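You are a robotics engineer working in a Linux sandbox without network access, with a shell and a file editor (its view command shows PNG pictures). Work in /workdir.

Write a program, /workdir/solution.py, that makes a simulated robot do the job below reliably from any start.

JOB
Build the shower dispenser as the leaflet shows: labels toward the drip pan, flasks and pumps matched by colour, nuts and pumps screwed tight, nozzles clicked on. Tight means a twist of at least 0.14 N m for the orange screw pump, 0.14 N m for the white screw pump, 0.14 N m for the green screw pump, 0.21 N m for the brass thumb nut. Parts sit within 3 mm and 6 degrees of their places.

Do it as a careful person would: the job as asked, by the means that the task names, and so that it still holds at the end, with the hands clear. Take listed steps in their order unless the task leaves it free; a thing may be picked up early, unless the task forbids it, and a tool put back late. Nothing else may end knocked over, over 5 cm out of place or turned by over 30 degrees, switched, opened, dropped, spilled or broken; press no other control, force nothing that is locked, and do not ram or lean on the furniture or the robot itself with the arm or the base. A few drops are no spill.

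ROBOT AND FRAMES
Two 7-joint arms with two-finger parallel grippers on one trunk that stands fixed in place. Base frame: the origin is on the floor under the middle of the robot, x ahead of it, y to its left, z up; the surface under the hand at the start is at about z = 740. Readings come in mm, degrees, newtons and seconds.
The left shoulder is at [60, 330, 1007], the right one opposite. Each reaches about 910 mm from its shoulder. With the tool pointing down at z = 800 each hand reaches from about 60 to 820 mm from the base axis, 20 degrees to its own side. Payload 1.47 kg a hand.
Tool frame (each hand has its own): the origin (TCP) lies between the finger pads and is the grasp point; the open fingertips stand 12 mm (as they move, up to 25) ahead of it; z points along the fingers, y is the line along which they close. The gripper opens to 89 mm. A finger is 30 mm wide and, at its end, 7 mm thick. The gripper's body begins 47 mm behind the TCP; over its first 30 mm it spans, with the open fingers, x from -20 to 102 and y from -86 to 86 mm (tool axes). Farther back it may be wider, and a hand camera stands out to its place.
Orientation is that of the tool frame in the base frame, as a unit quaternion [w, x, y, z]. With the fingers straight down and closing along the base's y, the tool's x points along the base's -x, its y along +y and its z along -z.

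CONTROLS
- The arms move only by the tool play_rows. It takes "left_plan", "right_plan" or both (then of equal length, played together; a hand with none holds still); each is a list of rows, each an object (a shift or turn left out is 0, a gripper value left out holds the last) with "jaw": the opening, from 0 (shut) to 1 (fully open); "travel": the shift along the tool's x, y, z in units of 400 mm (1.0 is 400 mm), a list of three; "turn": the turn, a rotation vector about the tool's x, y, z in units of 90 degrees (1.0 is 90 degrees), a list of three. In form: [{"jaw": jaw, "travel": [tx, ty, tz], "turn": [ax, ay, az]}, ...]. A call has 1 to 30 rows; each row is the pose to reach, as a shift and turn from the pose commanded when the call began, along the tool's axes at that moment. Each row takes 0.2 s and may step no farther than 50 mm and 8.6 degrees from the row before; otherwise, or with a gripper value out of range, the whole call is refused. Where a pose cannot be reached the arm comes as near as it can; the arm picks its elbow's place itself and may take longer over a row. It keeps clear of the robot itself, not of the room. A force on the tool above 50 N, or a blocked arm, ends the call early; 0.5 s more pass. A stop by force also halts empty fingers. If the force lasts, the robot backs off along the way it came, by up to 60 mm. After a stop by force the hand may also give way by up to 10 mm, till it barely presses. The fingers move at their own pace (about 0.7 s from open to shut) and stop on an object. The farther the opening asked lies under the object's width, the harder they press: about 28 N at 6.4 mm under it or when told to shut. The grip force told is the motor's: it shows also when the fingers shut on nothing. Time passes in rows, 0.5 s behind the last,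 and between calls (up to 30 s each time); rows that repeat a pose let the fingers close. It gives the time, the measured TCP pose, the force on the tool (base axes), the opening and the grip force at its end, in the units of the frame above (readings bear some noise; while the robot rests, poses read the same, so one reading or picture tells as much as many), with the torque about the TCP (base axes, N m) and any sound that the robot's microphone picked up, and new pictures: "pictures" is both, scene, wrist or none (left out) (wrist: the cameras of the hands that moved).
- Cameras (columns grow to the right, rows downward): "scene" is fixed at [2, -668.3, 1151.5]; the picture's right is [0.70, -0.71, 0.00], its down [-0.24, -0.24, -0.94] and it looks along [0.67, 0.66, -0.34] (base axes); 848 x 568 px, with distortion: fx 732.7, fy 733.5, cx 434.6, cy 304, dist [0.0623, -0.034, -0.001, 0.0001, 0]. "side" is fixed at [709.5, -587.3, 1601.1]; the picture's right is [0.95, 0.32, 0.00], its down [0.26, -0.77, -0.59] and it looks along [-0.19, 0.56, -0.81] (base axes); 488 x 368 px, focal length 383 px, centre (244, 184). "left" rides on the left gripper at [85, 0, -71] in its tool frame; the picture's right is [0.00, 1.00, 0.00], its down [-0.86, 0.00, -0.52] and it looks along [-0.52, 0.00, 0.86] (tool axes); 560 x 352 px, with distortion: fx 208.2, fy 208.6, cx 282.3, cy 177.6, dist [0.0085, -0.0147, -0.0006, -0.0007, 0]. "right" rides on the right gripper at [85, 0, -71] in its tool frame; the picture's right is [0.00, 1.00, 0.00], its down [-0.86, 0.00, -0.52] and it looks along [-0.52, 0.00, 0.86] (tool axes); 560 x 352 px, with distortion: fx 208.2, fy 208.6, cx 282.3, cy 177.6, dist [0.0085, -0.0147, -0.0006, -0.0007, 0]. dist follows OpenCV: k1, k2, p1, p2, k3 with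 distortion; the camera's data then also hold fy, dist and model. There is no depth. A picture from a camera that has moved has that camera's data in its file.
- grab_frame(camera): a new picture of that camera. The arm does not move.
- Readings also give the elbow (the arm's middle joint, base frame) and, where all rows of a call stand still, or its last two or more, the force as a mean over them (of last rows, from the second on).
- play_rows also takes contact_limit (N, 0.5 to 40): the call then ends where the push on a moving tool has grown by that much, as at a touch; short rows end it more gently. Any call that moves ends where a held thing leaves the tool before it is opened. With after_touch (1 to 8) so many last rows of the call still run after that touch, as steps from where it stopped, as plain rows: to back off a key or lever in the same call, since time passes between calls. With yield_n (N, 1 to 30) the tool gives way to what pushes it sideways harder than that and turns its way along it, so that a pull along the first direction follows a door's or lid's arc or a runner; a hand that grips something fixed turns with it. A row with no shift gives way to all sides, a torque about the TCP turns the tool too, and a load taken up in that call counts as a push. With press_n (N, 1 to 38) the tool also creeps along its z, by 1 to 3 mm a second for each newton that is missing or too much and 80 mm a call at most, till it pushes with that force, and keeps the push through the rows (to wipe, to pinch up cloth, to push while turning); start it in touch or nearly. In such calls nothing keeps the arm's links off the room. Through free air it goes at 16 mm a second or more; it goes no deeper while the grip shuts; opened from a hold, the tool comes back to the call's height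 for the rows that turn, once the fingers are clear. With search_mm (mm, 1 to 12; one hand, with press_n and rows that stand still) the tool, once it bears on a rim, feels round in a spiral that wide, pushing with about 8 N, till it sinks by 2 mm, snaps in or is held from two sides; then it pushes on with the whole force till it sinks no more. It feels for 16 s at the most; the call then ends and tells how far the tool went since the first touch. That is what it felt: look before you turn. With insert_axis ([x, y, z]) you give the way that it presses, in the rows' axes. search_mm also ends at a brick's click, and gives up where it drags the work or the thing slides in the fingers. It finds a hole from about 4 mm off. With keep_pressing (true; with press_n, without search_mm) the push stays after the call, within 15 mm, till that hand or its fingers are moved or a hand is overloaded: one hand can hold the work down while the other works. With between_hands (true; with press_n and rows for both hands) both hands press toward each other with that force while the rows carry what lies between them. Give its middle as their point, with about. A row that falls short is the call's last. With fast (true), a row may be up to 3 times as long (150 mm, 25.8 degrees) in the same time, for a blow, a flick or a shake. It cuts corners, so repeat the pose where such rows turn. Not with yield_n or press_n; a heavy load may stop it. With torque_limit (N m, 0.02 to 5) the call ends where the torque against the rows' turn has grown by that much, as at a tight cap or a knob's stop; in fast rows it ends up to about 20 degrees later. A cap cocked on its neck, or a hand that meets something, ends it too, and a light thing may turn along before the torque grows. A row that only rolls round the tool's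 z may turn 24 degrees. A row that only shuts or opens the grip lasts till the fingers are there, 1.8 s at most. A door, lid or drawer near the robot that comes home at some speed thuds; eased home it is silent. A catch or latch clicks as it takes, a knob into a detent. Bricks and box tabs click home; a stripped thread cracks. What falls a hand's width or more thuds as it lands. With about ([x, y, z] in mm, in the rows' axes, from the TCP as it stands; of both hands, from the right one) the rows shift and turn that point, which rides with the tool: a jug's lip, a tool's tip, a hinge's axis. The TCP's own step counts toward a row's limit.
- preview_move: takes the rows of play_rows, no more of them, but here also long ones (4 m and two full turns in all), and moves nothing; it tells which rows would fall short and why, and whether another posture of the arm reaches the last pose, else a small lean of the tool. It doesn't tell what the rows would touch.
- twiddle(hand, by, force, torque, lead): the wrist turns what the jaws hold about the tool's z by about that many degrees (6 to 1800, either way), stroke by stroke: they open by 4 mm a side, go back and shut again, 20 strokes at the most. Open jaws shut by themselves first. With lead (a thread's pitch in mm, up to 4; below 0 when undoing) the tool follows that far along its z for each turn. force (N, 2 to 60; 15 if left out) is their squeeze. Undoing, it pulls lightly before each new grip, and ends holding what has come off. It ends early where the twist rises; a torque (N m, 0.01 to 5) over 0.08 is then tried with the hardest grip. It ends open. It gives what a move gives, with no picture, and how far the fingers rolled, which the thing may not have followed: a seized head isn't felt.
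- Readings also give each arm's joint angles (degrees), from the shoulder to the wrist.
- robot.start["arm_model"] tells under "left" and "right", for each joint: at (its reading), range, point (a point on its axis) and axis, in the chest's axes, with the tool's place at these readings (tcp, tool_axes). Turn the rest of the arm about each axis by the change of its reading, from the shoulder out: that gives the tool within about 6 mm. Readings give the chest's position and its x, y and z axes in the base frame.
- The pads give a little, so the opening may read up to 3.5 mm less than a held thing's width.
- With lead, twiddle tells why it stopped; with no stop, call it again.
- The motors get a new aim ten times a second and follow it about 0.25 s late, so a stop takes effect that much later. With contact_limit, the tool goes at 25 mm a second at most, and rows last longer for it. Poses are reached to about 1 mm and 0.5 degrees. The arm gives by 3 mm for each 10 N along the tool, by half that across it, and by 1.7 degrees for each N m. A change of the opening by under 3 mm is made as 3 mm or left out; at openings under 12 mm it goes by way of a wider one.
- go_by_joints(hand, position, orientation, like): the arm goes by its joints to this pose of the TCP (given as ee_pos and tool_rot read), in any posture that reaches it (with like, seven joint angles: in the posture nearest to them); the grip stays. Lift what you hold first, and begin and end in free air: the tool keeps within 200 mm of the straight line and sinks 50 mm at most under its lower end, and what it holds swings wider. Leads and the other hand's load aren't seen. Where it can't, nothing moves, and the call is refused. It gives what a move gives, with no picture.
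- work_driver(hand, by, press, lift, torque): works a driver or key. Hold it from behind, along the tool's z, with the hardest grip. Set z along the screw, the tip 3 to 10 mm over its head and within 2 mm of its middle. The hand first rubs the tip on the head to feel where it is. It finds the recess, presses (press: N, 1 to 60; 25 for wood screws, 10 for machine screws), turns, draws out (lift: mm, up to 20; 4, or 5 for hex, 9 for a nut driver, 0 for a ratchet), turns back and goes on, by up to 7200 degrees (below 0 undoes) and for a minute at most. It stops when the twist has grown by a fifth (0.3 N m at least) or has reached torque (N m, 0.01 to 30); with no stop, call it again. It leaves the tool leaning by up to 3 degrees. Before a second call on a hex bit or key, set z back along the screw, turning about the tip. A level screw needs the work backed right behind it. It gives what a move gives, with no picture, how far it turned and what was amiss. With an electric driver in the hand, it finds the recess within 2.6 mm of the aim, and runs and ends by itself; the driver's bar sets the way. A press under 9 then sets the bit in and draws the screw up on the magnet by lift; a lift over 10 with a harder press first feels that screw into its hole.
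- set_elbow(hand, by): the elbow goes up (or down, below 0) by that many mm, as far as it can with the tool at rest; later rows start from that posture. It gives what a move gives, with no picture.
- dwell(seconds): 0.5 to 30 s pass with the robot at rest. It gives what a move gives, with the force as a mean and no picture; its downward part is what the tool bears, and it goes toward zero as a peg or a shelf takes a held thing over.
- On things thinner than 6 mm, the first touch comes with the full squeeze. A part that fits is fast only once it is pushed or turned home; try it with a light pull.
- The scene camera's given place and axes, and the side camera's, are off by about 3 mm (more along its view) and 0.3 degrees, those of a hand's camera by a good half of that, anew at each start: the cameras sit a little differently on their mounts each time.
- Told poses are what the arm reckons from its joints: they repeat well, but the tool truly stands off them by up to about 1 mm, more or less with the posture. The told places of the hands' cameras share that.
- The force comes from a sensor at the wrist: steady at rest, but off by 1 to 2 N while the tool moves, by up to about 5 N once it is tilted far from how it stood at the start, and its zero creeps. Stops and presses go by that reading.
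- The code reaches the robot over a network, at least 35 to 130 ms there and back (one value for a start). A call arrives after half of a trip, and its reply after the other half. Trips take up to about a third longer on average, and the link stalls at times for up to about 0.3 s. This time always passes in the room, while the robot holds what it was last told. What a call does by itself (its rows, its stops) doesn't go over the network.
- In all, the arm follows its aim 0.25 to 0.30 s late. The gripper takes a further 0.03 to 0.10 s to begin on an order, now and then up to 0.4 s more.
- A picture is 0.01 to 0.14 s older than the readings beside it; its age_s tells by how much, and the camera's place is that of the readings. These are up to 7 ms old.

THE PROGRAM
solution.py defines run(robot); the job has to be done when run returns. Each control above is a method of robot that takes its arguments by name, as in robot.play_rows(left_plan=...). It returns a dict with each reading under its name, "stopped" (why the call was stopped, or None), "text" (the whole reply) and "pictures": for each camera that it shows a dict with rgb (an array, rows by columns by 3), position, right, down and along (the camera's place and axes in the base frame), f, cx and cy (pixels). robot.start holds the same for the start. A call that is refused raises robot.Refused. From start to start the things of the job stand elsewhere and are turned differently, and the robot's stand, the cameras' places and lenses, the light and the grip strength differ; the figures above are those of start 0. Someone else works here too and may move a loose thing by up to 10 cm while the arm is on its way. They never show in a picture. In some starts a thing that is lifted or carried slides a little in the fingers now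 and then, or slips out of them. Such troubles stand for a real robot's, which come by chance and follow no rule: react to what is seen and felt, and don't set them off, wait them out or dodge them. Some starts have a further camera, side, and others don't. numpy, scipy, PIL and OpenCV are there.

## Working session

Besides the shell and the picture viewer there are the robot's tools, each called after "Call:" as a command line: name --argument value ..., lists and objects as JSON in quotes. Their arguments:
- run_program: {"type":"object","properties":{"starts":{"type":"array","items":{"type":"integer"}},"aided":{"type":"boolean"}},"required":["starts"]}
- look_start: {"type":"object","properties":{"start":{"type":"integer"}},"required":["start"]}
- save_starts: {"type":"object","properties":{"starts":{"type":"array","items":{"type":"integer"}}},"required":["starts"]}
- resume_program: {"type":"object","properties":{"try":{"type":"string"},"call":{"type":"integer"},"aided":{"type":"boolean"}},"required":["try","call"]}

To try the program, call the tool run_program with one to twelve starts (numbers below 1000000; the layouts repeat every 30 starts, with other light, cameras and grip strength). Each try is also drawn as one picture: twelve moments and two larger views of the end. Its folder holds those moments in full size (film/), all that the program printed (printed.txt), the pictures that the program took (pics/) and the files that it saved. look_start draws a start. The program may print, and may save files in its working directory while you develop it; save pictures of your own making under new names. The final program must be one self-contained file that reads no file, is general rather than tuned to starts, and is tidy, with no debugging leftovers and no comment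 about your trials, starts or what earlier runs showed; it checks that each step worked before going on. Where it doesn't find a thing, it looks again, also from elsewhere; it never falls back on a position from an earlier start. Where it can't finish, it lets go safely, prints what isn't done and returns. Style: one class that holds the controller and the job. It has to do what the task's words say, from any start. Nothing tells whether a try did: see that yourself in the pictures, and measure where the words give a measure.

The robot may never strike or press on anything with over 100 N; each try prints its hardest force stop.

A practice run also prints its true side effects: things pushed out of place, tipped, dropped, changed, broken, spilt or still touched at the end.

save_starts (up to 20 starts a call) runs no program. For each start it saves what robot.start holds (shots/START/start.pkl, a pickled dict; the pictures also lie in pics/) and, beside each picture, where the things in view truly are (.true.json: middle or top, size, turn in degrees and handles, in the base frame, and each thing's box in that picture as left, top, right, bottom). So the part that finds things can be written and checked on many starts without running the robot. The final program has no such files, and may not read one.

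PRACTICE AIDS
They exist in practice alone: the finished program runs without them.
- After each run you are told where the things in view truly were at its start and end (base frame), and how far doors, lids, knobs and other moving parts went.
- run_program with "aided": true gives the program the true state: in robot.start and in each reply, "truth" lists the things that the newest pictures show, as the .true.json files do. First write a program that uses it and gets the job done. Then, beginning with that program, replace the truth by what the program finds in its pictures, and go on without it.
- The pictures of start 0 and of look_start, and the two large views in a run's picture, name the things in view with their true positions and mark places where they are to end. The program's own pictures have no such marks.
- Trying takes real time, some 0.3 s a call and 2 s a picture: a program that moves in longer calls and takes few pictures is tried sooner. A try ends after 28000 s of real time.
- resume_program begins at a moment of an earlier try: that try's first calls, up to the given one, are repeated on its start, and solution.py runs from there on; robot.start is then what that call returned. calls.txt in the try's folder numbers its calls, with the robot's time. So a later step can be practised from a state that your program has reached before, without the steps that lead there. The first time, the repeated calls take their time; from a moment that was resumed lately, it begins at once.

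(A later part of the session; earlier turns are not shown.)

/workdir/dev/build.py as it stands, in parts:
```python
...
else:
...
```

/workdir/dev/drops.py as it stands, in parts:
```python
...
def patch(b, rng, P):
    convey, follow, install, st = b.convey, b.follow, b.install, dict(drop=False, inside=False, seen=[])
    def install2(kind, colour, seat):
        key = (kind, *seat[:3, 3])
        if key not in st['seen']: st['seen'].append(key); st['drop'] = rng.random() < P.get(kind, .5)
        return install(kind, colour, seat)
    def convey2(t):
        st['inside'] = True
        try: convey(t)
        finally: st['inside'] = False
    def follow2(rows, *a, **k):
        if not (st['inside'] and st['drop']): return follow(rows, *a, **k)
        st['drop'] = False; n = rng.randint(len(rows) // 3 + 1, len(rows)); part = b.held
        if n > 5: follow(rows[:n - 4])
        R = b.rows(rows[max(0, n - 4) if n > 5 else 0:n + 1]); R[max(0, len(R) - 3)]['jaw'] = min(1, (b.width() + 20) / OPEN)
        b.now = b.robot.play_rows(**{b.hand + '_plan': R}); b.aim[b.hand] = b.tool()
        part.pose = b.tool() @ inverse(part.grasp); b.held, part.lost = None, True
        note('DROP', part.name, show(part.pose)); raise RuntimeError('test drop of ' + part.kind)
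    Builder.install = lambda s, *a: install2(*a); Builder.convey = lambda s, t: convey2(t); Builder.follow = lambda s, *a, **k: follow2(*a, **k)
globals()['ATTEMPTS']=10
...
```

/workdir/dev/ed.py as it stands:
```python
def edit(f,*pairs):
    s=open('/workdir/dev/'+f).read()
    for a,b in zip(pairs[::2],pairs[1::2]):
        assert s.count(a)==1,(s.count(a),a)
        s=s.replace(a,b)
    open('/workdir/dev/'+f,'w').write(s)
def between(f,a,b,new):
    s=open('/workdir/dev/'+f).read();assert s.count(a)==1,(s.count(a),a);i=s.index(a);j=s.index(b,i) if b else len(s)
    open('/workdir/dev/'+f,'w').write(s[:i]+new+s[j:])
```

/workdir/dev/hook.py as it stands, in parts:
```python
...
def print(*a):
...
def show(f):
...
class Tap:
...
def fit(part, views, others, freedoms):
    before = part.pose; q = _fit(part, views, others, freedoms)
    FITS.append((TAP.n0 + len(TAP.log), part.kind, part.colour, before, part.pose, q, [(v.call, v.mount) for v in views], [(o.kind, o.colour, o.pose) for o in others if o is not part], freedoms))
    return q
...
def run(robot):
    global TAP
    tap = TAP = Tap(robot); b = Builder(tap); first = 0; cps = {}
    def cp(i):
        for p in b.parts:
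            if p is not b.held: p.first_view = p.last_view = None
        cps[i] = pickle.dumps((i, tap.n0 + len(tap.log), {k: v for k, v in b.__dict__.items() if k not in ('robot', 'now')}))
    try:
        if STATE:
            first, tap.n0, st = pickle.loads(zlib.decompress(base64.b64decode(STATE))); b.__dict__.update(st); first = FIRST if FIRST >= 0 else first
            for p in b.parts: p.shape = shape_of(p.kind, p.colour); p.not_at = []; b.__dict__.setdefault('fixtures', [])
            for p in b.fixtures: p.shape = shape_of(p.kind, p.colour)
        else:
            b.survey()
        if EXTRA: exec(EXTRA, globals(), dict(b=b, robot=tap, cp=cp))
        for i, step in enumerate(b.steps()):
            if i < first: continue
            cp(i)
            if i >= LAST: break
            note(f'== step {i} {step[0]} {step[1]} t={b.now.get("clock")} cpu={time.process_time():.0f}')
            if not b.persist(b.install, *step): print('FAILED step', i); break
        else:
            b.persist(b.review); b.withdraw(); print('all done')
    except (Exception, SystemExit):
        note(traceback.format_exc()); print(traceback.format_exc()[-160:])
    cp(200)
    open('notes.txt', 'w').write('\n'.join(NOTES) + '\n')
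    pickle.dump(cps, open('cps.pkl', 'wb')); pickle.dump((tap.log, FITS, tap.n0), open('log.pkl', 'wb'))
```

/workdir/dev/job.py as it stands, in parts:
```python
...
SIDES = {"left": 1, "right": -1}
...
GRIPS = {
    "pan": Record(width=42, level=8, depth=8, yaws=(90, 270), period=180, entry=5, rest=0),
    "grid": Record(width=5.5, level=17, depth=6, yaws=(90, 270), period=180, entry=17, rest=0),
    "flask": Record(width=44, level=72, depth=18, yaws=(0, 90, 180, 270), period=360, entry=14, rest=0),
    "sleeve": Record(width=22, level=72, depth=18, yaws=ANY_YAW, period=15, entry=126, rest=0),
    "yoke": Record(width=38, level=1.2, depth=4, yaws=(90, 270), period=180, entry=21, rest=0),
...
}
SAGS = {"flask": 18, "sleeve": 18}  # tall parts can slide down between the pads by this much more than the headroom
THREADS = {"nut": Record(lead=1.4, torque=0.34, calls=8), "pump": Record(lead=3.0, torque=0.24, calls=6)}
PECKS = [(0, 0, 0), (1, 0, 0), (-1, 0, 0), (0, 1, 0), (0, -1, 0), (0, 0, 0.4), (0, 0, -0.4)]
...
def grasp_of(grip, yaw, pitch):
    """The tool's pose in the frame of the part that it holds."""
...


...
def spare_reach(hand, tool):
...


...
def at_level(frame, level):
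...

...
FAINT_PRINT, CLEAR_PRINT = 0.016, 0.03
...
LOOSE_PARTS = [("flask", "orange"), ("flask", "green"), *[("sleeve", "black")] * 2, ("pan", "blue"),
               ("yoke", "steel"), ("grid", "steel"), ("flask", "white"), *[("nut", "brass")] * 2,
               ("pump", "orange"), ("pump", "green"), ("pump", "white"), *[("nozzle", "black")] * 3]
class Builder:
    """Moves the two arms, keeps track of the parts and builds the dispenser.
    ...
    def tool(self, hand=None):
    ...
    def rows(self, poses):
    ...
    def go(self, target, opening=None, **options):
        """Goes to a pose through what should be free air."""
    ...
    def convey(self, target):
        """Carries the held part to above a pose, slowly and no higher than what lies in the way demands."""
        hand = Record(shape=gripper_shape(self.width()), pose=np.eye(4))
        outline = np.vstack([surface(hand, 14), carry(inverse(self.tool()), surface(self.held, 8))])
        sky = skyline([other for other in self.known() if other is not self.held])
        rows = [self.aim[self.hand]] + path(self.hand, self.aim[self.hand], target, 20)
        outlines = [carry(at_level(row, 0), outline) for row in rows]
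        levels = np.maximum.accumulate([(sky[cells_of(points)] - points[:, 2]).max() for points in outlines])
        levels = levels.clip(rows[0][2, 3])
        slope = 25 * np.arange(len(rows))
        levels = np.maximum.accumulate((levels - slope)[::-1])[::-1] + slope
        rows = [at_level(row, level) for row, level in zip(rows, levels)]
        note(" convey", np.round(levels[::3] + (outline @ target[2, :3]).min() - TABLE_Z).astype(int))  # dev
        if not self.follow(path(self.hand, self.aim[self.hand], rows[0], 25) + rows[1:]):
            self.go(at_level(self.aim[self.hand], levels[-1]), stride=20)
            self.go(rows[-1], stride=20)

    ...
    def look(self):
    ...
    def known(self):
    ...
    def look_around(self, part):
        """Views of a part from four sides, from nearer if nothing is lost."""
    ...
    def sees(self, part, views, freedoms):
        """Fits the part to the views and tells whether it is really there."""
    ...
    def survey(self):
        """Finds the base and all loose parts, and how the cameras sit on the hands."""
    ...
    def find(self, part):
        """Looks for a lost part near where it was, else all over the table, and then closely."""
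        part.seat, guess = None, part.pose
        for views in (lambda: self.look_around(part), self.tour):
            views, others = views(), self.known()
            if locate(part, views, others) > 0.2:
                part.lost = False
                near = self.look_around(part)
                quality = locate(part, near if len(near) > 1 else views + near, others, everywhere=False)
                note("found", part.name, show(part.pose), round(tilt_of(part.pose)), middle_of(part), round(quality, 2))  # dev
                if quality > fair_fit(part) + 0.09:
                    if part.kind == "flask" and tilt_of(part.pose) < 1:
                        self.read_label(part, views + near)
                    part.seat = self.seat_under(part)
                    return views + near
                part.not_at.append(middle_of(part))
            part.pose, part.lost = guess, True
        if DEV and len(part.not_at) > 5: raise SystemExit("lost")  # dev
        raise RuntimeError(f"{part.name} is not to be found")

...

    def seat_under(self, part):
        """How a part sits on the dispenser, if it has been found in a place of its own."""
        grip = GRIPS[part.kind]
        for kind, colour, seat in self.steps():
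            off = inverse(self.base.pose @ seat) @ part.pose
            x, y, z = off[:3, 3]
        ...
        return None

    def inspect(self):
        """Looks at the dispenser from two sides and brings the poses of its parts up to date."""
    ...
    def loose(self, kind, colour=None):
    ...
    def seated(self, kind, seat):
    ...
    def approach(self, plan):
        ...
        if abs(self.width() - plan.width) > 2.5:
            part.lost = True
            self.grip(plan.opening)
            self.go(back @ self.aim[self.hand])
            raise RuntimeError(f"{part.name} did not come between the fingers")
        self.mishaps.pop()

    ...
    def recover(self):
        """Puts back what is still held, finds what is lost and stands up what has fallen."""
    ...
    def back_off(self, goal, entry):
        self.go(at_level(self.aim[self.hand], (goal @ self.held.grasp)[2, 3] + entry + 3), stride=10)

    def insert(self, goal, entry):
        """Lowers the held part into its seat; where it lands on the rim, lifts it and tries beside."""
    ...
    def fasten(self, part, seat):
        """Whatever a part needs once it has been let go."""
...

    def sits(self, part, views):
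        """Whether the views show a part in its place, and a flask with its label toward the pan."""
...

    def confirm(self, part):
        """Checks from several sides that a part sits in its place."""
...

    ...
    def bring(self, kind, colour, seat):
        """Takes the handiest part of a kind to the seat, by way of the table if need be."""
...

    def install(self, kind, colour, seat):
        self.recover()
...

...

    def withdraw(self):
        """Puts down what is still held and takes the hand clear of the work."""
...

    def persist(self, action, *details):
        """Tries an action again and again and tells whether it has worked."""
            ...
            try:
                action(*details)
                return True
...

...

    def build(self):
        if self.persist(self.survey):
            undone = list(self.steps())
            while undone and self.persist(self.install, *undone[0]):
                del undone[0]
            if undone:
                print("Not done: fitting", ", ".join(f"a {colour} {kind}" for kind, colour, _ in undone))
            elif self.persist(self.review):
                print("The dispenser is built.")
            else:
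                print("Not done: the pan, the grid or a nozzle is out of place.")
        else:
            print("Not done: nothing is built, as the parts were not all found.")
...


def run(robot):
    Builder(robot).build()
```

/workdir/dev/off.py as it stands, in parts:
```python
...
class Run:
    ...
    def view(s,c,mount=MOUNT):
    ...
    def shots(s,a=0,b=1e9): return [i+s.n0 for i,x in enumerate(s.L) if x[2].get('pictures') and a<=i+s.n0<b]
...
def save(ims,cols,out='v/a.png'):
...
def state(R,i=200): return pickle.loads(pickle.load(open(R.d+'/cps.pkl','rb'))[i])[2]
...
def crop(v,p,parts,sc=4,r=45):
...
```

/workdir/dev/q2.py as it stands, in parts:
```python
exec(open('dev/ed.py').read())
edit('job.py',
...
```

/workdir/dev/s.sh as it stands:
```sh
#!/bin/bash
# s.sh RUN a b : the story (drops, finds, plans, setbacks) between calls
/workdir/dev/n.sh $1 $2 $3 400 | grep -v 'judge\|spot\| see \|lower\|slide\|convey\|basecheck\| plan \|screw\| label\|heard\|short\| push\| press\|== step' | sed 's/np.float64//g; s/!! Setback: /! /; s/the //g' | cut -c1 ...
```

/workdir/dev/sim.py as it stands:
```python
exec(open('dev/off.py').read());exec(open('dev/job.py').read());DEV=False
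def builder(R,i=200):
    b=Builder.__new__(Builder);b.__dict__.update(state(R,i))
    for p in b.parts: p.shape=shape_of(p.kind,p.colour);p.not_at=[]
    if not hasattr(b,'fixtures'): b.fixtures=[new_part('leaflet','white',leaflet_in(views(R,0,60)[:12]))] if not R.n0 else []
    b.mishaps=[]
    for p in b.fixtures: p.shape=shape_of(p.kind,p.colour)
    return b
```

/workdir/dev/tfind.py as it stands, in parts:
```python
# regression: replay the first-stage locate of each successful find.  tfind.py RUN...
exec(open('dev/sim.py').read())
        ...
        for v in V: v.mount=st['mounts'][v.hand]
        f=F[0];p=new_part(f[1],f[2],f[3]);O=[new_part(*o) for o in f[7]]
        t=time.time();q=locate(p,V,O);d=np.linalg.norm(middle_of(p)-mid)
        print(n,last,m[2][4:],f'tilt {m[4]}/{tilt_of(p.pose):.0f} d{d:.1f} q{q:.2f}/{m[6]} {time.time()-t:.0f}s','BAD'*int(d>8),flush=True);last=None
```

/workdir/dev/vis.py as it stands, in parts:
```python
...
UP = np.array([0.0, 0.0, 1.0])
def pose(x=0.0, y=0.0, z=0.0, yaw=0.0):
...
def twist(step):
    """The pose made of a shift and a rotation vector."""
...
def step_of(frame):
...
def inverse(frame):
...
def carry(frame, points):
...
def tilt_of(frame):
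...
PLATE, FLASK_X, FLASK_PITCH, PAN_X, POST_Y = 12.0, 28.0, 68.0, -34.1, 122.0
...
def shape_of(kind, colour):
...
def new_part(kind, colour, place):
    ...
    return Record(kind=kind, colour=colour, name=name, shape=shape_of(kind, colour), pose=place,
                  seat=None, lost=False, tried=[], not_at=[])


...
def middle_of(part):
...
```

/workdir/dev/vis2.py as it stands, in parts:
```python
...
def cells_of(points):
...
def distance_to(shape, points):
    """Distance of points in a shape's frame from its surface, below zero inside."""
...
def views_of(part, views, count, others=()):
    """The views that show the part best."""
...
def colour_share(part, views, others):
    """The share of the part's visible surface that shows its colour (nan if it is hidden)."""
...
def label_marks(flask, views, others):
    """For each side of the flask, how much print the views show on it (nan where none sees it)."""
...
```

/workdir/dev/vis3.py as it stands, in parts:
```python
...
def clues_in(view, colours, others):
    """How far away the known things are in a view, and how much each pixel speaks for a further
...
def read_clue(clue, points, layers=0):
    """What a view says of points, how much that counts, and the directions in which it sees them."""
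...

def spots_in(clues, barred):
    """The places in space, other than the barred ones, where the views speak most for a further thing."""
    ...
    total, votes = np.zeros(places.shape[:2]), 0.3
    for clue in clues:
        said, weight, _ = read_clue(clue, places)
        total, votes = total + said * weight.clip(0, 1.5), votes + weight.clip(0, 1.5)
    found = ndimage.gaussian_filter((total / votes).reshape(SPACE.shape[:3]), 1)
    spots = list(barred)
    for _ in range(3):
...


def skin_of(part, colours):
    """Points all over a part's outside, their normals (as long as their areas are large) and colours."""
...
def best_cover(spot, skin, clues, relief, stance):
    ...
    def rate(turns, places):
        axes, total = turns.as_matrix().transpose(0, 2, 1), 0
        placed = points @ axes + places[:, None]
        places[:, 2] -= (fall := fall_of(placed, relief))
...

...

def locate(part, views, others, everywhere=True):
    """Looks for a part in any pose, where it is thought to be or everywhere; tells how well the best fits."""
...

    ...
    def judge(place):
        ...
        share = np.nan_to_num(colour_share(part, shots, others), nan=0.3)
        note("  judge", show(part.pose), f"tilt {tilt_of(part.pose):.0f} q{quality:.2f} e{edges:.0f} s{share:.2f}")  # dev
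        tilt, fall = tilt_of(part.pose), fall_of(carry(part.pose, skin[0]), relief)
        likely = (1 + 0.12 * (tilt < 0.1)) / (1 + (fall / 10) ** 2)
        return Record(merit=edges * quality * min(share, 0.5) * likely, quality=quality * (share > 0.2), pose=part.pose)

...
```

```bash
cd /workdir && python3 - <<'E'
exec(open('dev/ed.py').read())
edit('job.py',
'''SAGS = {"flask": 18, "sleeve": 18}  # tall parts can slide down between the pads by this much more than the headroom
''','''SAGS = {"flask": 18, "sleeve": 18}  # further headroom for parts that can slide far down between the pads
''',
'''        levels = np.maximum.accumulate([(sky[cells_of(points)] - points[:, 2]).max() for points in outlines])
        levels = levels.clip(rows[0][2, 3])
''','''        levels = np.maximum.accumulate([(sky[cells_of(points)] - points[:, 2]).max() for points in outlines])
        for _ in range(SAGS.get(self.held.kind, 0)):
            levels += [spare_reach(self.hand, at_level(row, level)) > 5 for row, level in zip(rows, levels)]
        levels = levels.clip(rows[0][2, 3])
''',
# back_off
'''        self.go(at_level(self.aim[self.hand], (goal @ self.held.grasp)[2, 3] + entry + 3), stride=10)
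''','''        level = (goal @ self.held.grasp)[2, 3] + entry + 3
        if self.tool()[2, 3] > level + 8:
            raise RuntimeError(f"something is in the way of {self.held.name}")
        self.go(at_level(self.aim[self.hand], max(level, self.tool()[2, 3] + 2)), stride=10)
''',
# recover
'''            part.lost = True
        for part in [part for part in self.parts if part.lost]:
''','''            part.lost = True
        if any(part.lost for part in self.parts):
            self.check_flasks()
        for part in [part for part in self.parts if part.lost]:
''',
'''    def seat_under(self, part):''','''    def check_flasks(self):
        """Until the yoke holds them, a knock can throw flasks out of their pockets."""
        flasks = [part for part in self.known() if part.kind == "flask" and part.done]
        if flasks and self.loose("yoke"):
            views = self.inspect()
            for flask in flasks:
                flask.lost = not (self.stays(flask, views) or self.stays(flask, self.look_around(flask)))

    def seat_under(self, part):''',
'''        part.seat, guess = None, part.pose
''','''        part.seat, part.done, guess = None, False, part.pose
''')
between('job.py','''    def sits(self, part, views):''','''    def confirm(self, part):''','''    def stays(self, part, views):
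        """Whether the views show a part in its place."""
        place = part.pose = self.base.pose @ part.seat
        seen = self.sees(part, views, np.diag([1.2, 1.2, 2, 1, 1, 1.5 * (GRIPS[part.kind].period > 15)]))
        off, part.pose = abs(step_of(inverse(place) @ part.pose)), place
        return seen and (off < [3, 3, 4.2, 3.5, 3.5, 5]).all()

    def sits(self, part, views):
        """Whether the views show a part in its place, and a flask with its label toward the pan."""
        if not self.stays(part, views):
            return False
        if part.kind == "flask": note(" label", round(label_marks(part, views, self.known())[0] * 100, 1))  # dev
        if part.kind == "flask":
            front, *rest = label_marks(part, views, self.known())
            return front > np.nanmax([FAINT_PRINT, *rest])
        return True

''')
between('job.py','''    def install(self, kind, colour, seat):''','''    def withdraw(self):''','''    def undone(self):
        return [(kind, colour, seat) for kind, colour, seat in self.steps()
                if not ((part := self.seated(kind, seat)) and part.done)]

    def advance(self):
        """Takes the first step that is not done."""
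        self.recover()
        kind, colour, seat = self.undone()[0]
        part = self.seated(kind, seat) or self.bring(kind, colour, seat)
        self.fasten(part, seat)
        part.seat = at_level(part.seat, seat[2, 3])
        self.confirm(part)
        part.done = True

    def work_through(self):
        """Takes the steps in their order and tells whether none is left."""
        for _ in range(2 * len(LOOSE_PARTS)):
            if not (self.undone() and self.persist(self.advance)):
                break
        return not self.undone()

    def review(self):
        """Looks once more at the parts that later work could have knocked out of place."""
        views = self.inspect()
        for part in self.parts:
            if part.kind in ("pan", "grid", "nozzle"):
                part.done = self.stays(part, views)
                if not part.done: note("REVIEW", part.kind)  # dev

''')
edit('job.py','''    def persist(self, action, *details):''','''    def persist(self, action):''','''                action(*details)''','''                action()''')
between('job.py','''    def build(self):''','''def run(robot):''','''    def build(self):
        if not self.persist(self.survey):
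            print("Not done: nothing is built, as the parts were not all found.")
        elif self.work_through() and self.persist(self.review) and self.work_through():
            print("The dispenser is built.")
        else:
            left = [f"fitting a {colour} {kind}" for kind, colour, _ in self.undone()]
            print("Not done:", ", ".join(left or ["the last check"]))
        self.persist(self.withdraw)


''')
edit('vis.py','''seat=None, lost=False, tried=[]''','''seat=None, done=False, lost=False, tried=[]''')
edit('vis3.py',
'''def spots_in(clues, barred):''','''def cover_of(clues, points, normals, layers):
    """The area of a skin that the views speak for, and the area that they show of it."""
    backed = shown = 0
    for clue in clues:
        said, weight, rays = read_clue(clue, points, layers)
        weight = weight * (-(normals @ clue.camera[:3, :3] * rays).sum(-1)).clip(0)
        backed, shown = backed + (said * weight).sum(1), shown + weight.sum(1)
    return backed, shown


def spots_in(clues, barred):''',
'''        axes, total = turns.as_matrix().transpose(0, 2, 1), 0
''','''        axes = turns.as_matrix().transpose(0, 2, 1)
''',
'''        for clue in clues:
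            said, weight, rays = read_clue(clue, placed - fall[:, None, None] * UP, layers)
            total = total + (said * weight * (-(normals @ (axes @ clue.camera[:3, :3]) * rays).sum(-1)).clip(0)).sum(1)
        return total
''','''        return cover_of(clues, placed - fall[:, None, None] * UP, normals @ axes, layers)[0]
''',
'''def locate(part, views, others, everywhere=True):''','''def is_mirage(part, skin, clues, others):
    """Whether a part lies inside the dispenser's solid parts, or is a black one that only known black things show."""
    points, normals, layers = carry(part.pose, skin[0]), skin[1] @ part.pose[:3, :3].T, skin[2]
    sunk = np.any([distance_to(other.shape, carry(inverse(other.pose), points)) < -1
                   for other in others if other.done or other.kind == "base"], 0)
    backed, shown = cover_of(clues, points[None], normals, layers)
    return tilt_of(part.pose) > 5 and sunk.mean() > 0.15 or part.colour == "black" and np.all(backed < 0.3 * shown)


def locate(part, views, others, everywhere=True):''',
'''        note("  judge", show(part.pose), f"tilt {tilt_of(part.pose):.0f} q{quality:.2f} e{edges:.0f} s{share:.2f}")  # dev
''','''        quality *= not is_mirage(part, skin, [clues[id(view)] for view in shots], others)
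        note("  judge", show(part.pose), f"tilt {tilt_of(part.pose):.0f} q{quality:.2f} e{edges:.0f} s{share:.2f}")  # dev
''')
# hook
between('hook.py','''    try:
        if STATE:''','''    cp(200)''','''    def persist(action):
        if action.__name__ == 'advance':
            steps = list(b.steps()); k, c, seat = b.undone()[0]; i = [(s[0], *s[2][:3, 3]) for s in steps].index((k, *seat[:3, 3]))
            if i not in cps: cp(i)
            if i >= LAST: raise SystemExit('last')
            note(f'== step {i} {k} {c} t={b.now.get("clock")} cpu={time.process_time():.0f}')
        return Builder.persist(b, action)
    try:
        if STATE:
            first, tap.n0, st = pickle.loads(zlib.decompress(base64.b64decode(STATE))); b.__dict__.update(st)
            b.__dict__.setdefault('fixtures', [])
            for p in b.parts + b.fixtures: p.shape = shape_of(p.kind, p.colour); p.not_at = []; p.__dict__.setdefault('done', p.seat is not None and not p.lost)
        else:
            b.survey()
        if EXTRA: exec(EXTRA, globals(), dict(b=b, robot=tap, cp=cp))
        b.survey = lambda: None; b.persist = persist
        b.build()
    except (Exception, SystemExit):
        note(traceback.format_exc()); print(traceback.format_exc()[-160:])
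''')
edit('hook.py',"if k not in ('robot', 'now')","if k not in ('robot', 'now', 'survey', 'persist')",
"[(o.kind, o.colour, o.pose) for o in others if o is not part], freedoms))","[(o.kind, o.colour, o.pose) for o in others if o is not part], freedoms))")
edit('sim.py',"for p in b.parts: p.shape=shape_of(p.kind,p.colour);p.not_at=[]","for p in b.parts: p.shape=shape_of(p.kind,p.colour);p.not_at=[];p.__dict__.setdefault('done',p.seat is not None)",
"for p in b.fixtures: p.shape=shape_of(p.kind,p.colour)","for p in b.fixtures: p.shape=shape_of(p.kind,p.colour);p.done=False")
edit('drops.py',"convey, follow, install, st = b.convey, b.follow, b.install,","convey, follow, install, st = b.convey, b.follow, b.bring,","Builder.install = lambda","Builder.bring = lambda")
edit('tfind.py',"O=[new_part(*o) for o in f[7]]","O=[new_part(*o) for o in f[7]]\n        for o in O: o.done=any(s.kind==o.kind and s.seat is not None and abs(s.pose[:3,3]-o.pose[:3,3]).max()<6 for s in st['parts'])")
E
cat > dev/q.py <<'E'
exec(open('dev/sim.py').read())
note=lambda *a:None
R=Run('038_start74');b=builder(R,15);st=state(R)
for c in (753,797,887,1057,1272,1365):
    S=R.shots(0,c+1)[-(12 if c==797 else 4):];V=[R.view(x) for x in S]
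    for v in V: v.mount=st['mounts'][v.hand]
    O=[p for p in b.known() if not(p.kind=='nozzle' and p.seat is None)]
    p=new_part('nozzle','black',pose(560,-50 if c>800 else -150,790));q=locate(p,V,O);print(c,q,middle_of(p),tilt_of(p.pose),flush=True)
E
OMP_NUM_THREADS=1 python3 dev/q.py > /tmp/q.txt 2>&1 &
OMP_NUM_THREADS=1 timeout 560 python3 dev/tfind.py 036_start58 033_start58 034_start56 033_start55; cat /tmp/q.txt
```

```text
036_start58 1361 nozzle tilt 60/63 d1.2 q0.47/0.63 18s 
036_start58 1415 nozzle tilt 90/91 d0.4 q0.97/0.79 8s 
036_start58 1475 nozzle tilt 0/0 d0.4 q0.93/0.74 8s 
036_start58 1568 nozzle tilt 0/0 d0.1 q0.96/0.77 8s 
033_start58 210 sleeve tilt 76/76 d0.7 q0.85/0.78 8s 
033_start58 264 sleeve tilt 0/0 d0.0 q0.95/0.87 7s 
033_start58 343 sleeve tilt 90/89 d1.7 q0.82/0.81 5s 
033_start58 395 sleeve tilt 0/0 d0.4 q0.93/0.69 7s 
033_start58 549 nut tilt 89/84 d0.3 q0.72/0.63 8s 
033_start58 605 nut tilt 0/0 d1.4 q0.73/0.68 6s 
033_start58 790 orange pump tilt 91/91 d1.0 q0.63/0.58 7s 
033_start58 922 green pump tilt 0/0 d0.5 q0.67/0.52 9s 
033_start58 1045 nozzle tilt 0/0 d0.8 q0.80/0.85 16s 
034_start56 788 orange pump tilt 89/88 d3.1 q0.67/0.71 9s 
034_start56 845 orange pump tilt 87/88 d0.2 q0.53/0.6 7s 
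033_start55 211 sleeve tilt 90/90 d0.2 q0.95/0.9 6s 
033_start55 263 sleeve tilt 0/0 d0.4 q0.96/0.89 6s 
033_start55 337 sleeve tilt 87/87 d0.3 q0.89/0.85 8s 
033_start55 392 sleeve tilt 0/0 d0.2 q0.93/0.92 6s 
033_start55 467 yoke tilt 0/0 d0.4 q0.93/0.87 12s 
033_start55 604 nut tilt 0/0 d1.0 q0.62/0.74 9s 
033_start55 859 nozzle tilt 0/0 d0.1 q0.94/0.85 9s 
033_start55 953 nozzle tilt 90/90 d0.3 q0.75/0.57 9s 
033_start55 1003 nozzle tilt 89/83 d0.4 q0.73/0.51 8s 
033_start55 1048 nozzle tilt 89/90 d0.4 q0.70/0.85 8s 
033_start55 1101 nozzle tilt 0/0 d0.6 q0.97/0.85 7s 
753 0.5046728509284962 [556.41 -67.66 773.44] 0.0
797 0.48701341561050987 [578.65  -0.39 770.07] 31.200561254695177
887 0.3593812451759141 [549.19 -49.63 772.67] 8.537736462515939e-07
1057 0.40895703581969933 [552.81 -49.11 772.86] 1.2074182697257333e-06
1272 0.3476963827628496 [552.56 -62.26 772.81] 8.537736462515939e-07
1365 0.32055787397144336 [553.07 -59.14 772.68] 0.0
```

```bash
cd /workdir && cat > dev/q2.py <<'E'
exec(open('dev/sim.py').read())
R=Run('038_start74');b=builder(R,15)
for p in b.parts[1:]:
    if p.seat is None: continue
    pts=skin_of(p,[p.colour]+["black","white"]*(p.kind=="pump"))[0];W=carry(p.pose@pose(.7,.7,-.5),pts)
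    O=b.parts[:1]+[o for o in b.parts[1:] if o is not p and o.seat is not None and o.seat[2,3]<=p.seat[2,3]]
    print(p.name,np.any([distance_to(o.shape,carry(inverse(o.pose),W))<-1 for o in O],0).mean().round(2))
E
python3 dev/q2.py
```

```text
the orange flask 0.0
the green flask 0.0
the sleeve 0.01
the sleeve 0.01
the pan 0.0
the yoke 0.03
the grid 0.0
the white flask 0.0
the nut 0.02
the nut 0.02
the orange pump 0.26
the green pump 0.26
the white pump 0.26
the nozzle 0.0
the nozzle 0.0
```

```bash
cd /workdir && python3 - <<'E'
exec(open('dev/ed.py').read())
between('vis3.py','def is_mirage(','def locate(','''def is_mirage(part, skin, clues, others):
    """Whether a part would lie inside the dispenser's solids, or is a black one that known black things explain."""
    points, normals, layers = carry(part.pose, skin[0]), skin[1] @ part.pose[:3, :3].T, skin[2]
    sunk = np.any([distance_to(other.shape, carry(inverse(other.pose), points)) < -1
                   for other in others if other.done or other.kind == "base"], 0)
    backed, shown = cover_of(clues, points[None], normals, layers)
    return sunk.mean() > (0.33 if part.kind == "pump" else 0.1) or part.colour == "black" and np.all(backed < shown / 3)


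''')
E
OMP_NUM_THREADS=1 python3 dev/q.py > /tmp/q.txt 2>&1 &
OMP_NUM_THREADS=1 timeout 560 python3 dev/tfind.py 036_start58 031_start51 031_start52 033_start57 | awk '{print $1,$2,$3,$4,$5,$6,$7,$8,$9,$10}'; cat /tmp/q.txt
```

```text
036_start58 1361 nozzle tilt 60/63 d1.2 q0.47/0.63 15s  
036_start58 1415 nozzle tilt 90/91 d0.4 q0.97/0.79 7s  
036_start58 1475 nozzle tilt 0/0 d0.4 q0.93/0.74 6s  
036_start58 1568 nozzle tilt 0/0 d0.1 q0.96/0.77 7s  
031_start51 80 pan tilt 90/89 d1.2 q0.86/0.74 21s  
031_start51 137 pan tilt 0/0 d0.4 q0.74/0.51 16s  
031_start51 190 pan tilt 0/0 d0.4 q0.79/0.59 18s  
031_start51 262 grid tilt 0/0 d0.4 q0.91/0.6 25s  
031_start51 340 orange flask tilt 90/90 d0.9 q0.70/0.69 10s 
031_start51 496 white flask tilt 0/0 d0.2 q0.58/0.6 10s 
031_start51 548 orange flask tilt 0/0 d0.2 q0.60/0.7 9s 
031_start51 604 sleeve tilt 0/0 d0.3 q0.94/0.9 6s  
031_start51 785 green flask tilt 0/0 d2.0 q0.74/0.63 16s 
031_start51 878 sleeve tilt 90/90 d0.4 q0.90/0.86 6s  
031_start51 934 sleeve tilt 0/0 d0.2 q0.96/0.9 6s  
031_start51 1073 nut tilt 86/86 d0.5 q0.80/0.63 10s  
031_start51 1127 nut tilt 0/0 d0.4 q0.79/0.71 6s  
031_start51 1228 nut tilt 0/0 d0.3 q0.78/0.67 7s  
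031_start51 1316 nozzle tilt 0/0 d0.1 q0.93/0.81 13s  
031_start51 1410 orange pump tilt 0/0 d0.6 q0.70/0.53 8s 
031_start51 1502 white pump tilt 91/90 d0.3 q0.60/0.55 9s 
031_start51 1751 nozzle tilt 0/0 d0.6 q0.95/0.89 7s  
031_start51 1839 nozzle tilt 0/0 d0.3 q0.95/0.8 9s  
031_start51 1959 nozzle tilt 0/0 d0.1 q0.85/0.85 12s  
031_start52 59 pan tilt 0/0 d0.5 q0.72/0.67 17s  
031_start52 132 grid tilt 0/0 d0.4 q0.86/0.75 29s  
031_start52 282 sleeve tilt 0/0 d0.6 q0.95/0.79 7s  
031_start52 383 yoke tilt 0/0 d0.7 q0.78/0.93 16s  
031_start52 530 nut tilt 0/0 d0.9 q0.75/0.65 7s  
031_start52 650 orange pump tilt 92/93 d0.7 q0.57/0.65 7s 
031_start52 716 orange pump tilt 90/92 d0.3 q0.52/0.58 6s 
031_start52 815 white pump tilt 0/0 d0.6 q0.68/0.6 8s 
031_start52 1040 nozzle tilt 0/0 d0.6 q0.92/0.74 8s  
033_start57 266 yoke tilt 0/0 d0.6 q0.95/0.93 17s  
033_start57 310 yoke tilt 0/0 d0.2 q0.93/0.93 16s  
033_start57 363 yoke tilt 0/0 d0.4 q0.91/0.88 11s  
033_start57 448 nut tilt 177/179 d0.9 q0.89/0.71 9s  
033_start57 499 nut tilt 87/86 d0.7 q0.89/0.82 6s  
033_start57 552 nut tilt 0/0 d0.4 q0.83/0.73 6s  
033_start57 839 nozzle tilt 90/92 d0.9 q0.92/0.88 9s  
033_start57 890 nozzle tilt 91/96 d15.6 q0.00/0.91 6s BAD 
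033_start57 943 nozzle tilt 0/0 d0.1 q0.98/0.91 7s  
033_start57 1077 nozzle tilt 92/91 d1.0 q0.86/0.86 9s  
033_start57 1131 nozzle tilt 0/0 d0.2 q0.95/0.88 7s  
753 0.5046728509284962 [556.41 -67.66 773.44] 0.0
797 0.48701341561050987 [578.65  -0.39 770.07] 31.200561254695177
887 0.0 [560.39 -49.58 799.07] 0.0
1057 0.0 [560.67 -48.16 800.1 ] 0.0
1272 0.0 [560.23 -52.45 799.06] 0.0
1365 0.0 [562.27 -48.84 799.49] 0.0
```

```bash
cd /workdir
sh dev/s.sh 033_start57 820 960 160; grep -n "def distance_to" -A12 dev/vis.py; grep -n "def shape_of" -A52 dev/vis.py
cat > dev/q2.py <<'E'
exec(open('dev/sim.py').read())
def rep(p,V,O):
    skin=skin_of(p,[p.colour]);W=carry(p.pose,skin[0]);C=[clues_in(v,[p.colour],O) for v in views_of(p,V,5,O)]
    b,s=cover_of(C,W[None],skin[1]@p.pose[:3,:3].T,skin[2])
    print(b/s,[(o.kind,x.round(2)) for o in O if (x:=(distance_to(o.shape,carry(inverse(o.pose),W))<-1).mean())>0],[(o.kind,x.round(2)) for o in O if (x:=(distance_to(o.shape,carry(inverse(o.pose),W))<0).mean())>0])
note=lambda *a:None
R=Run('038_start74');b=builder(R,15);st=state(R)
for c in (753,797):
    S=R.shots(0,c+1)[-(12 if c==797 else 4):];V=[R.view(x) for x in S]
    for v in V: v.mount=st['mounts'][v.hand]
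    O=[p for p in b.known() if not(p.kind=='nozzle' and p.seat is None)]
    print([(o.kind,o.done) for o in O])
    p=new_part('nozzle','black',pose(560,-50 if c>800 else -150,790));q=locate(p,V,O);print(c,q,middle_of(p),tilt_of(p.pose),flush=True);rep(p,V,O)
    ims=[crop(v,p,[p]+O,4,40) for v in views_of(p,V,4,O)];save(ims,4,f'v/p{c}.png')
save([cv2.imread(f'v/p{c}.png')[...,::-1] for c in (753,797)],1)
E
OMP_NUM_THREADS=1 python3 dev/q2.py
```

```text
[822]  grip 22.7 (-0.2 -0.1 -0.7|0.1 -0.0 0.0)
[826] DROP nozzle (547.4 -158.0 891.5|-0.1 -0.2 -9.6)
[826] ! test drop of nozzle.
[859] found nozzle (597.6 -163.5 751.9|12.8 -112.4 -107.8) 90 [ 594.05 -155.26  751.86] 0.88
[859] holds 46
[860] lay (489.0 275.0 751.1|103.8 -38.2 -103.8) 90 tilts 20 40
[867]  grip 18.1 (-0.0 -0.1 -0.5|0.0 -0.0 -0.1)
[911] found nozzle (490.1 291.9 752.2|63.1 -73.3 -59.3) 91 [481.09 291.54 752.08] 0.91
[911] ! nozzle does not stand yet.
[911] holds 355
[913] lay (512.8 301.6 743.9|15.6 -14.5 -33.9) 21 tilts 18 60
[921]  grip 22.7 (-1.2 0.2 -0.4|-0.1 0.2 -0.1)
97:def shape_of(kind, colour):
98-    posts = (-POST_Y, POST_Y)
99-    return np.array({
100-        "base": block(-0.8, 0, 0, PLATE, 125, 280, "steel", 1) + walls(PAN_X, 0, 17, 44, 172, 2.6)
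101-        + sum((walls(FLASK_X, y, 25.4, 46, 46, 3.4) for y in POCKETS), [])
102-        + sum((rod(FLASK_X, y, PLATE, POST_TOP, 8.2, "steel") for y in posts), []),
103-        "pan": block(0, 0, 0, 3.6, 42, 170, "blue", 1.5) + walls(0, 0, 19.5, 37, 165, 2.3, "blue", 3.6),
104-        "grid": block(0, 0, 12.7, 14.7, 33, 161, "steel") + block(0, 0, 14.7, 30, 5.8, 23, "steel")
105-        + block(14.5, 0, 0, 12.7, 1.5, 156, "steel") + block(-14.5, 0, 0, 12.7, 1.5, 156, "steel")
106-        + spots(0, (-68, -48, -28, 28, 48, 68), 14.7, 9.2),
107-        "flask": block(0, 0, 0, SHOULDER, 44, 44, colour, 4.5)
108-        + rod(0, 0, SHOULDER, NECK_TOP, 23.4, colour) + spots(0, [0], NECK_TOP, 17.4),
109-        "sleeve": rod(0, 0, 0, SLEEVE_TOP, 22, "black"),
110-        "yoke": block(0, 0, 0, 6, 38, 272, "steel") + spots(0, POCKETS, 6, 26) + spots(0, posts, 6, 8.8),
111-        "nut": rod(0, 0, 0, 20, 28, "brass", 1) + spots(0, [0], -0.05, 9),
112-        "pump": rod(0, 0, 0, 18, 32.3, colour, 2.5) + rod(0, 0, 18, 24.5, 14.6, "black")
113-        + rod(0, 0, 24.5, 34.5, 8, "white") + rod(0, 0, -TUBE, 0, 5, "white"),
114-        "nozzle": rod(0, 0, 0, 18, 22.2, "black") + block(-25, 0, 11.5, 17, 30, 7.4, "black", 1),
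115-        "rack": block(0, 0, 0, 4, 76, 190, "wood") + block(0, 0, 73, 81.3, 50, 190, "wood")
116-        + block(0, 89, 4, 73, 50, 12, "wood") + block(0, -89, 4, 73, 50, 12, "wood"),
117-        "leaflet": block(0, 0, 0, 330, 10, 436, "white"),
118-        "trestle": block(0, 0, 0, 4, 14, 180, "wood")
119-        + block(0, 95, 0, 16, 50, 12, "wood") + block(0, -95, 0, 16, 50, 12, "wood"),
120-    }[kind], float)
121-
122-
123-def new_part(kind, colour, place):
124-    name = f"the {colour} {kind}" if kind in ("flask", "pump") else f"the {kind}"
125-    return Record(kind=kind, colour=colour, name=name, shape=shape_of(kind, colour), pose=place,
126-                  seat=None, done=False, lost=False, tried=[], not_at=[])
127-
128-
129-def varied(record, **changes):
130-    return Record(**{**vars(record), **changes})
131-
132-
133-def has_colour(shape, colour):
134-    return (shape[:, COLOUR] == np.log(COLOURS[colour])).all(1)
135-
136-
137-def corners_of(shape):
138-    return shape[:, None, MIDDLE] + shape[:, None, HALF] * list(itertools.product((-1, 1), repeat=3))
139-
140-
141-def middle_of(part):
142-    return carry(part.pose, part.shape[0, MIDDLE])
143-
144-
145-def surface(thing, spacing=6):
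146-    """Points all over a thing's surface, in the base frame."""
147-    found = []
148-    for solid in thing.shape:
149-        grid = np.stack(np.meshgrid(*[np.linspace(-1, 1, 2 + int(2 * half / spacing)) for half in solid[HALF]]), -1)
[('base', False), ('flask', True), ('flask', True), ('sleeve', True), ('sleeve', True), ('pan', True), ('yoke', True), ('grid', True), ('flask', True), ('nut', True), ('nut', True), ('pump', True), ('pump', True), ('pump', True), ('nozzle', True), ('nozzle', True), ('leaflet', False), ('trestle', False), ('rack', False)]
753 0.5046728509284962 [556.41 -67.66 773.44] 0.0
[0.4] [('flask', np.float64(0.05))] [('flask', np.float64(0.06))]
[('base', False), ('flask', True), ('flask', True), ('sleeve', True), ('sleeve', True), ('pan', True), ('yoke', True), ('grid', True), ('flask', True), ('nut', True), ('nut', True), ('pump', True), ('pump', True), ('pump', True), ('nozzle', True), ('nozzle', True), ('leaflet', False), ('trestle', False), ('rack', False)]
797 0.48701341561050987 [578.65  -0.39 770.07] 31.200561254695177
[0.34] [('flask', np.float64(0.04)), ('flask', np.float64(0.02))] [('base', np.float64(0.02)), ('flask', np.float64(0.06)), ('flask', np.float64(0.04))]
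```

View /workdir/v/a.png

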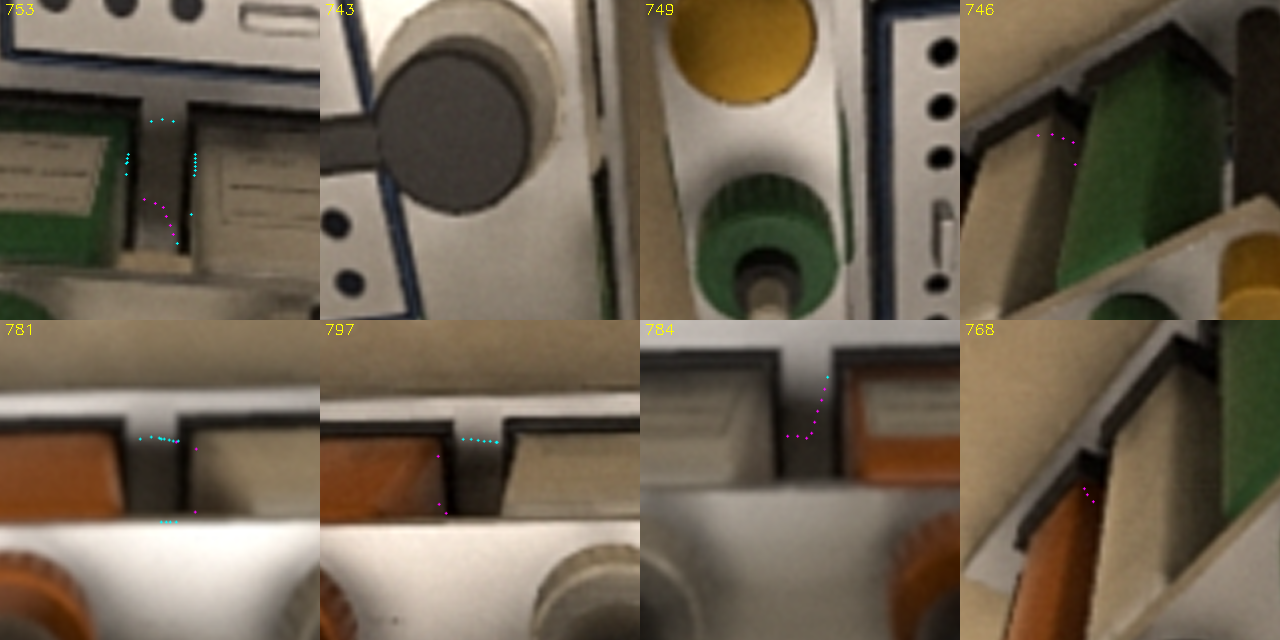

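```bash
cd /workdir && cat > dev/q2.py <<'E'
exec(open('dev/sim.py').read())
def rep(p,V,O):
    skin=skin_of(p,[p.colour]);W=carry(p.pose,skin[0]);C=[clues_in(v,[p.colour],O) for v in views_of(p,V,5,O)]
    for c in C:
        b,s=cover_of([c],W[None],skin[1]@p.pose[:3,:3].T,skin[2]);print(c.view.call,b/s,s)
    print([(o.kind,x.round(2)) for o in O if (x:=(distance_to(o.shape,carry(inverse(o.pose),W))<-1).mean())>0],colour_share(p,V,O))
R=Run('033_start57');st=state(R);F=[f for f in R.F if f[0]==890];f=F[0]
V=[R.view(x) for x in R.shots(0,890)[-4:]]
for v in V: v.mount=st['mounts'][v.hand]
O=[new_part(*o) for o in f[7]]
for o in O: o.done=any(s.kind==o.kind and s.seat is not None and abs(s.pose[:3,3]-o.pose[:3,3]).max()<6 for s in st['parts'])
p=new_part('nozzle','black',twist([490.1,291.9,752.2,63.1,-73.3,-59.3]));rep(p,V,O)
save([crop(v,p,[p]+O,4,40) for v in V]+[cv2.resize(v.rgb,(320,201)) for v in V],4)
E
OMP_NUM_THREADS=1 python3 dev/q2.py
for r in 036_start58 033_start55 033_start57 031_start51 038_start74 037_start6* ; do for d in runs/$r; do python3 - $d <<'E'
import sys,re
best=None;out=[]
for l in open(sys.argv[1]+'/notes.txt'):
    m=re.match(r'\[(\d+)\]\s+judge .* q([\d.]+) e(-?\d+) s([\d.]+)',l)
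    if m:
        k=(int(m[3])*float(m[2])*min(.5,float(m[4])),int(m[3]))
        if not best or best[0]!=m[1] or k>best[1]: best=(m[1],k)
    m=re.match(r'\[(\d+)\] found (.*?) \(.* ([\d.]+)$',l)
    if m and best: out.append(f"{m[2].split()[-1][:3]}{best[1][1]}/{m[3]}")
print(sys.argv[1][5:],' '.join(out))
E
done; done
```

```text
889 [0.88] [538.49]
871 [0.11] [365.]
883 [0.57] [278.94]
[] 0.723272
036_start58 noz25/0.4 noz27/0.45 noz34/0.39 noz32/0.47 noz29/0.41 noz52/0.63 noz169/0.79 noz185/0.74 noz194/0.77
033_start55 sle403/0.9 sle326/0.89 sle351/0.85 sle335/0.92 yok1189/0.87 nut95/0.74 noz218/0.85 noz101/0.57 noz99/0.51 noz204/0.85 noz208/0.85
033_start57 yok820/0.93 yok1015/0.93 yok1113/0.88 nut120/0.71 nut166/0.82 nut135/0.73 noz170/0.88 noz242/0.91 noz214/0.91 noz223/0.86 noz203/0.88
031_start51 pan446/0.74 pan314/0.51 pan342/0.59 gri609/0.6 fla325/0.69 fla274/0.6 fla338/0.7 sle336/0.9 fla176/0.63 sle355/0.86 sle334/0.9 nut126/0.63 nut132/0.71 nut100/0.67 noz187/0.81 pum143/0.53 pum148/0.55 noz91/0.47 noz93/0.48 noz210/0.89 noz194/0.8 noz182/0.85
038_start74 nut133/0.74 pum269/0.82 noz11/0.38 noz25/0.55 noz9/0.44 noz41/0.53 noz26/0.41 noz9/0.44 noz17/0.37 noz12/0.71 noz9/0.34 noz15/0.49 noz33/0.72 noz11/0.3 noz41/0.91 noz14/0.37 noz33/0.96 noz11/0.45 noz18/0.3 noz14/0.42
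037_start60 noz203/0.88
037_start63 
037_start64 
037_start65 
037_start66 Traceback (most recent call last):
  File "<stdin>", line 3, in <module>
FileNotFoundError: [Errno 2] No such file or directory: 'runs/037_start61/notes.txt'
Traceback (most recent call last):
  File "<stdin>", line 3, in <module>
FileNotFoundError: [Errno 2] No such file or directory: 'runs/037_start62/notes.txt'
```

View /workdir/v/a.png

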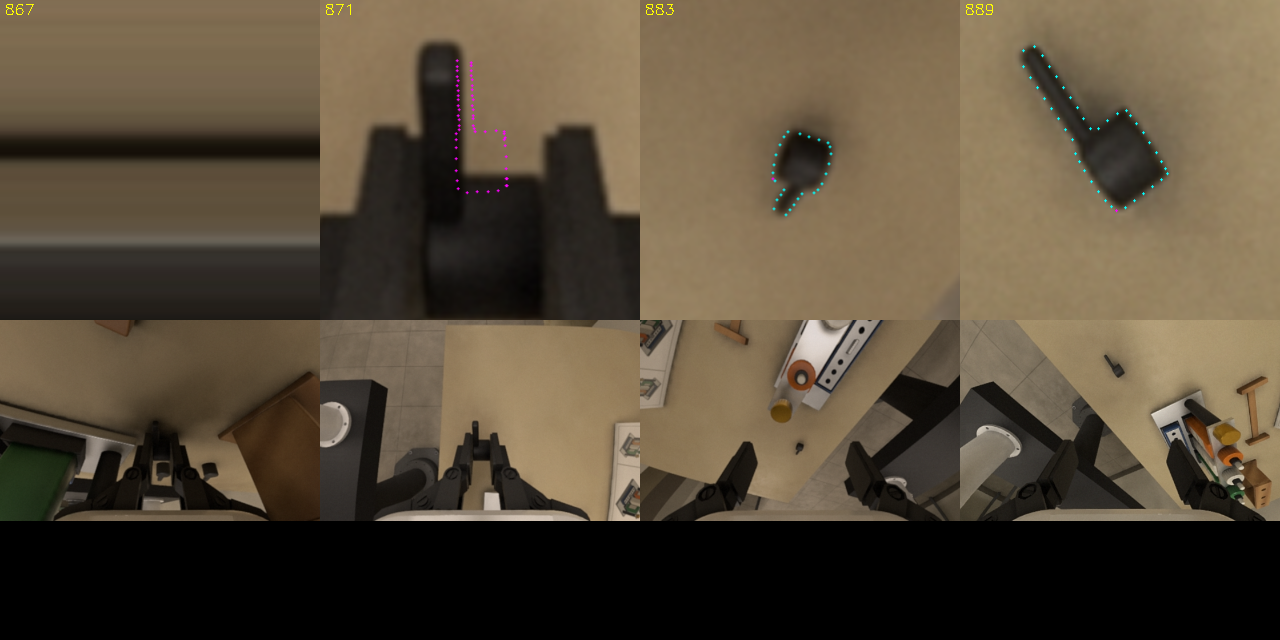

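```bash
cd /workdir && python3 - <<'E'
exec(open('dev/ed.py').read())
edit('vis3.py','''        quality *= not is_mirage(part, skin, [clues[id(view)] for view in shots], others)
''','''        quality *= share > 0.2 and edges > 16 and not is_mirage(part, skin, [clues[id(one)] for one in shots], others)
''','''quality=quality * (share > 0.2), pose''','''quality=quality, pose''')
E
OMP_NUM_THREADS=1 python3 dev/q.py > /tmp/q.txt 2>&1 &
OMP_NUM_THREADS=1 timeout 400 python3 dev/tfind.py 036_start58 034_start56 038_start75 038_start68 | awk '{print $1,$2,$3,$4,$5,$6,$7,$8,$9,$10}'; wait; cat /tmp/q.txt; cat dev/x_56.py; python3 - <<'E'
import pickle
c=pickle.load(open('runs/038_start68/cps.pkl','rb'));print({i:pickle.loads(v)[1] for i,v in c.items()})
E
```

```text
036_start58 1361 nozzle tilt 60/63 d1.2 q0.47/0.63 17s  
036_start58 1415 nozzle tilt 90/91 d0.4 q0.97/0.79 8s  
036_start58 1475 nozzle tilt 0/0 d0.4 q0.93/0.74 8s  
036_start58 1568 nozzle tilt 0/0 d0.1 q0.96/0.77 8s  
034_start56 788 orange pump tilt 89/88 d3.1 q0.67/0.71 8s 
034_start56 845 orange pump tilt 87/88 d0.2 q0.53/0.6 6s 
038_start75 110 orange flask tilt 90/90 d0.4 q0.68/0.52 9s 
038_start75 161 orange flask tilt 0/0 d0.1 q0.72/0.63 9s 
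038_start75 308 green flask tilt 0/0 d0.6 q0.70/0.68 15s 
038_start75 405 yoke tilt 0/0 d0.5 q0.90/0.84 12s  
038_start75 456 yoke tilt 0/0 d0.4 q0.93/0.9 14s  
038_start68 81 pan tilt 0/28 d5.6 q0.77/0.73 16s  
038_start68 132 pan tilt 0/0 d1.8 q0.74/0.75 27s  
038_start68 182 pan tilt 0/0 d2.0 q0.73/0.67 29s  
038_start68 348 white flask tilt 0/0 d0.4 q0.54/0.53 10s 
038_start68 416 white flask tilt 0/0 d0.3 q0.52/0.65 11s 
038_start68 482 white flask tilt 0/0 d0.2 q0.57/0.6 11s 
038_start68 550 white flask tilt 0/0 d0.1 q0.55/0.6 11s 
038_start68 617 white flask tilt 0/0 d0.2 q0.55/0.52 10s 
038_start68 683 white flask tilt 0/0 d0.4 q0.53/0.61 10s 
753 0.0 [ 559.87 -149.48  759.48] 0.0
797 0.0 [ 561.71 -150.45  760.08] 8.537736462515939e-07
887 0.0 [560.39 -49.58 799.07] 0.0
1057 0.0 [560.67 -48.16 800.1 ] 0.0
1272 0.0 [560.23 -52.45 799.06] 0.0
1365 0.0 [562.27 -48.84 799.49] 0.0
robot.n0=776; b.hand='left' if robot.start['left_ee_pos'][1]<300 else 'right'; b.aim={h:b.tool(h) for h in SIDES}; b.sighted_by=None
n=b.loose('pump','orange')[0]; n.pose=pose(590,46,972); n.lost=True
globals()['ATTEMPTS']=8
{0: 51, 1: 234, 2: 259, 3: 307, 200: 727}
```

```bash
cd /workdir && cat > dev/x_68.py <<'E'
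robot.n0=318; b.hand='left'; b.aim={h:b.tool(h) for h in SIDES}
w=b.loose('flask','white')[0]; w.origin=w.pose; b.held=w
w.grasp=pose(z=25.7)@grasp_of(GRIPS['flask'],90,0); w.first_grasp=w.grasp; w.first_view=b.look(); w.pose=b.tool()@inverse(w.grasp)
try: b.insert(b.base.pose@pose(FLASK_X,0,PLATE),14)
except RuntimeError as e: print('Setback',e)
E
python3 dev/build.py from=038_start68:3 extra=dev/x_68.py last=7; sed -n 316,320p runs/038_start68/calls.txt | cut -c1-160
```

```text
resume /workdir/runs/038_start68 call 307
316 770.0 s play_rows
317 773.7 s play_rows
318 774.7 s play_rows
319 775.9 s play_rows
320 779.8 s play_rows
```

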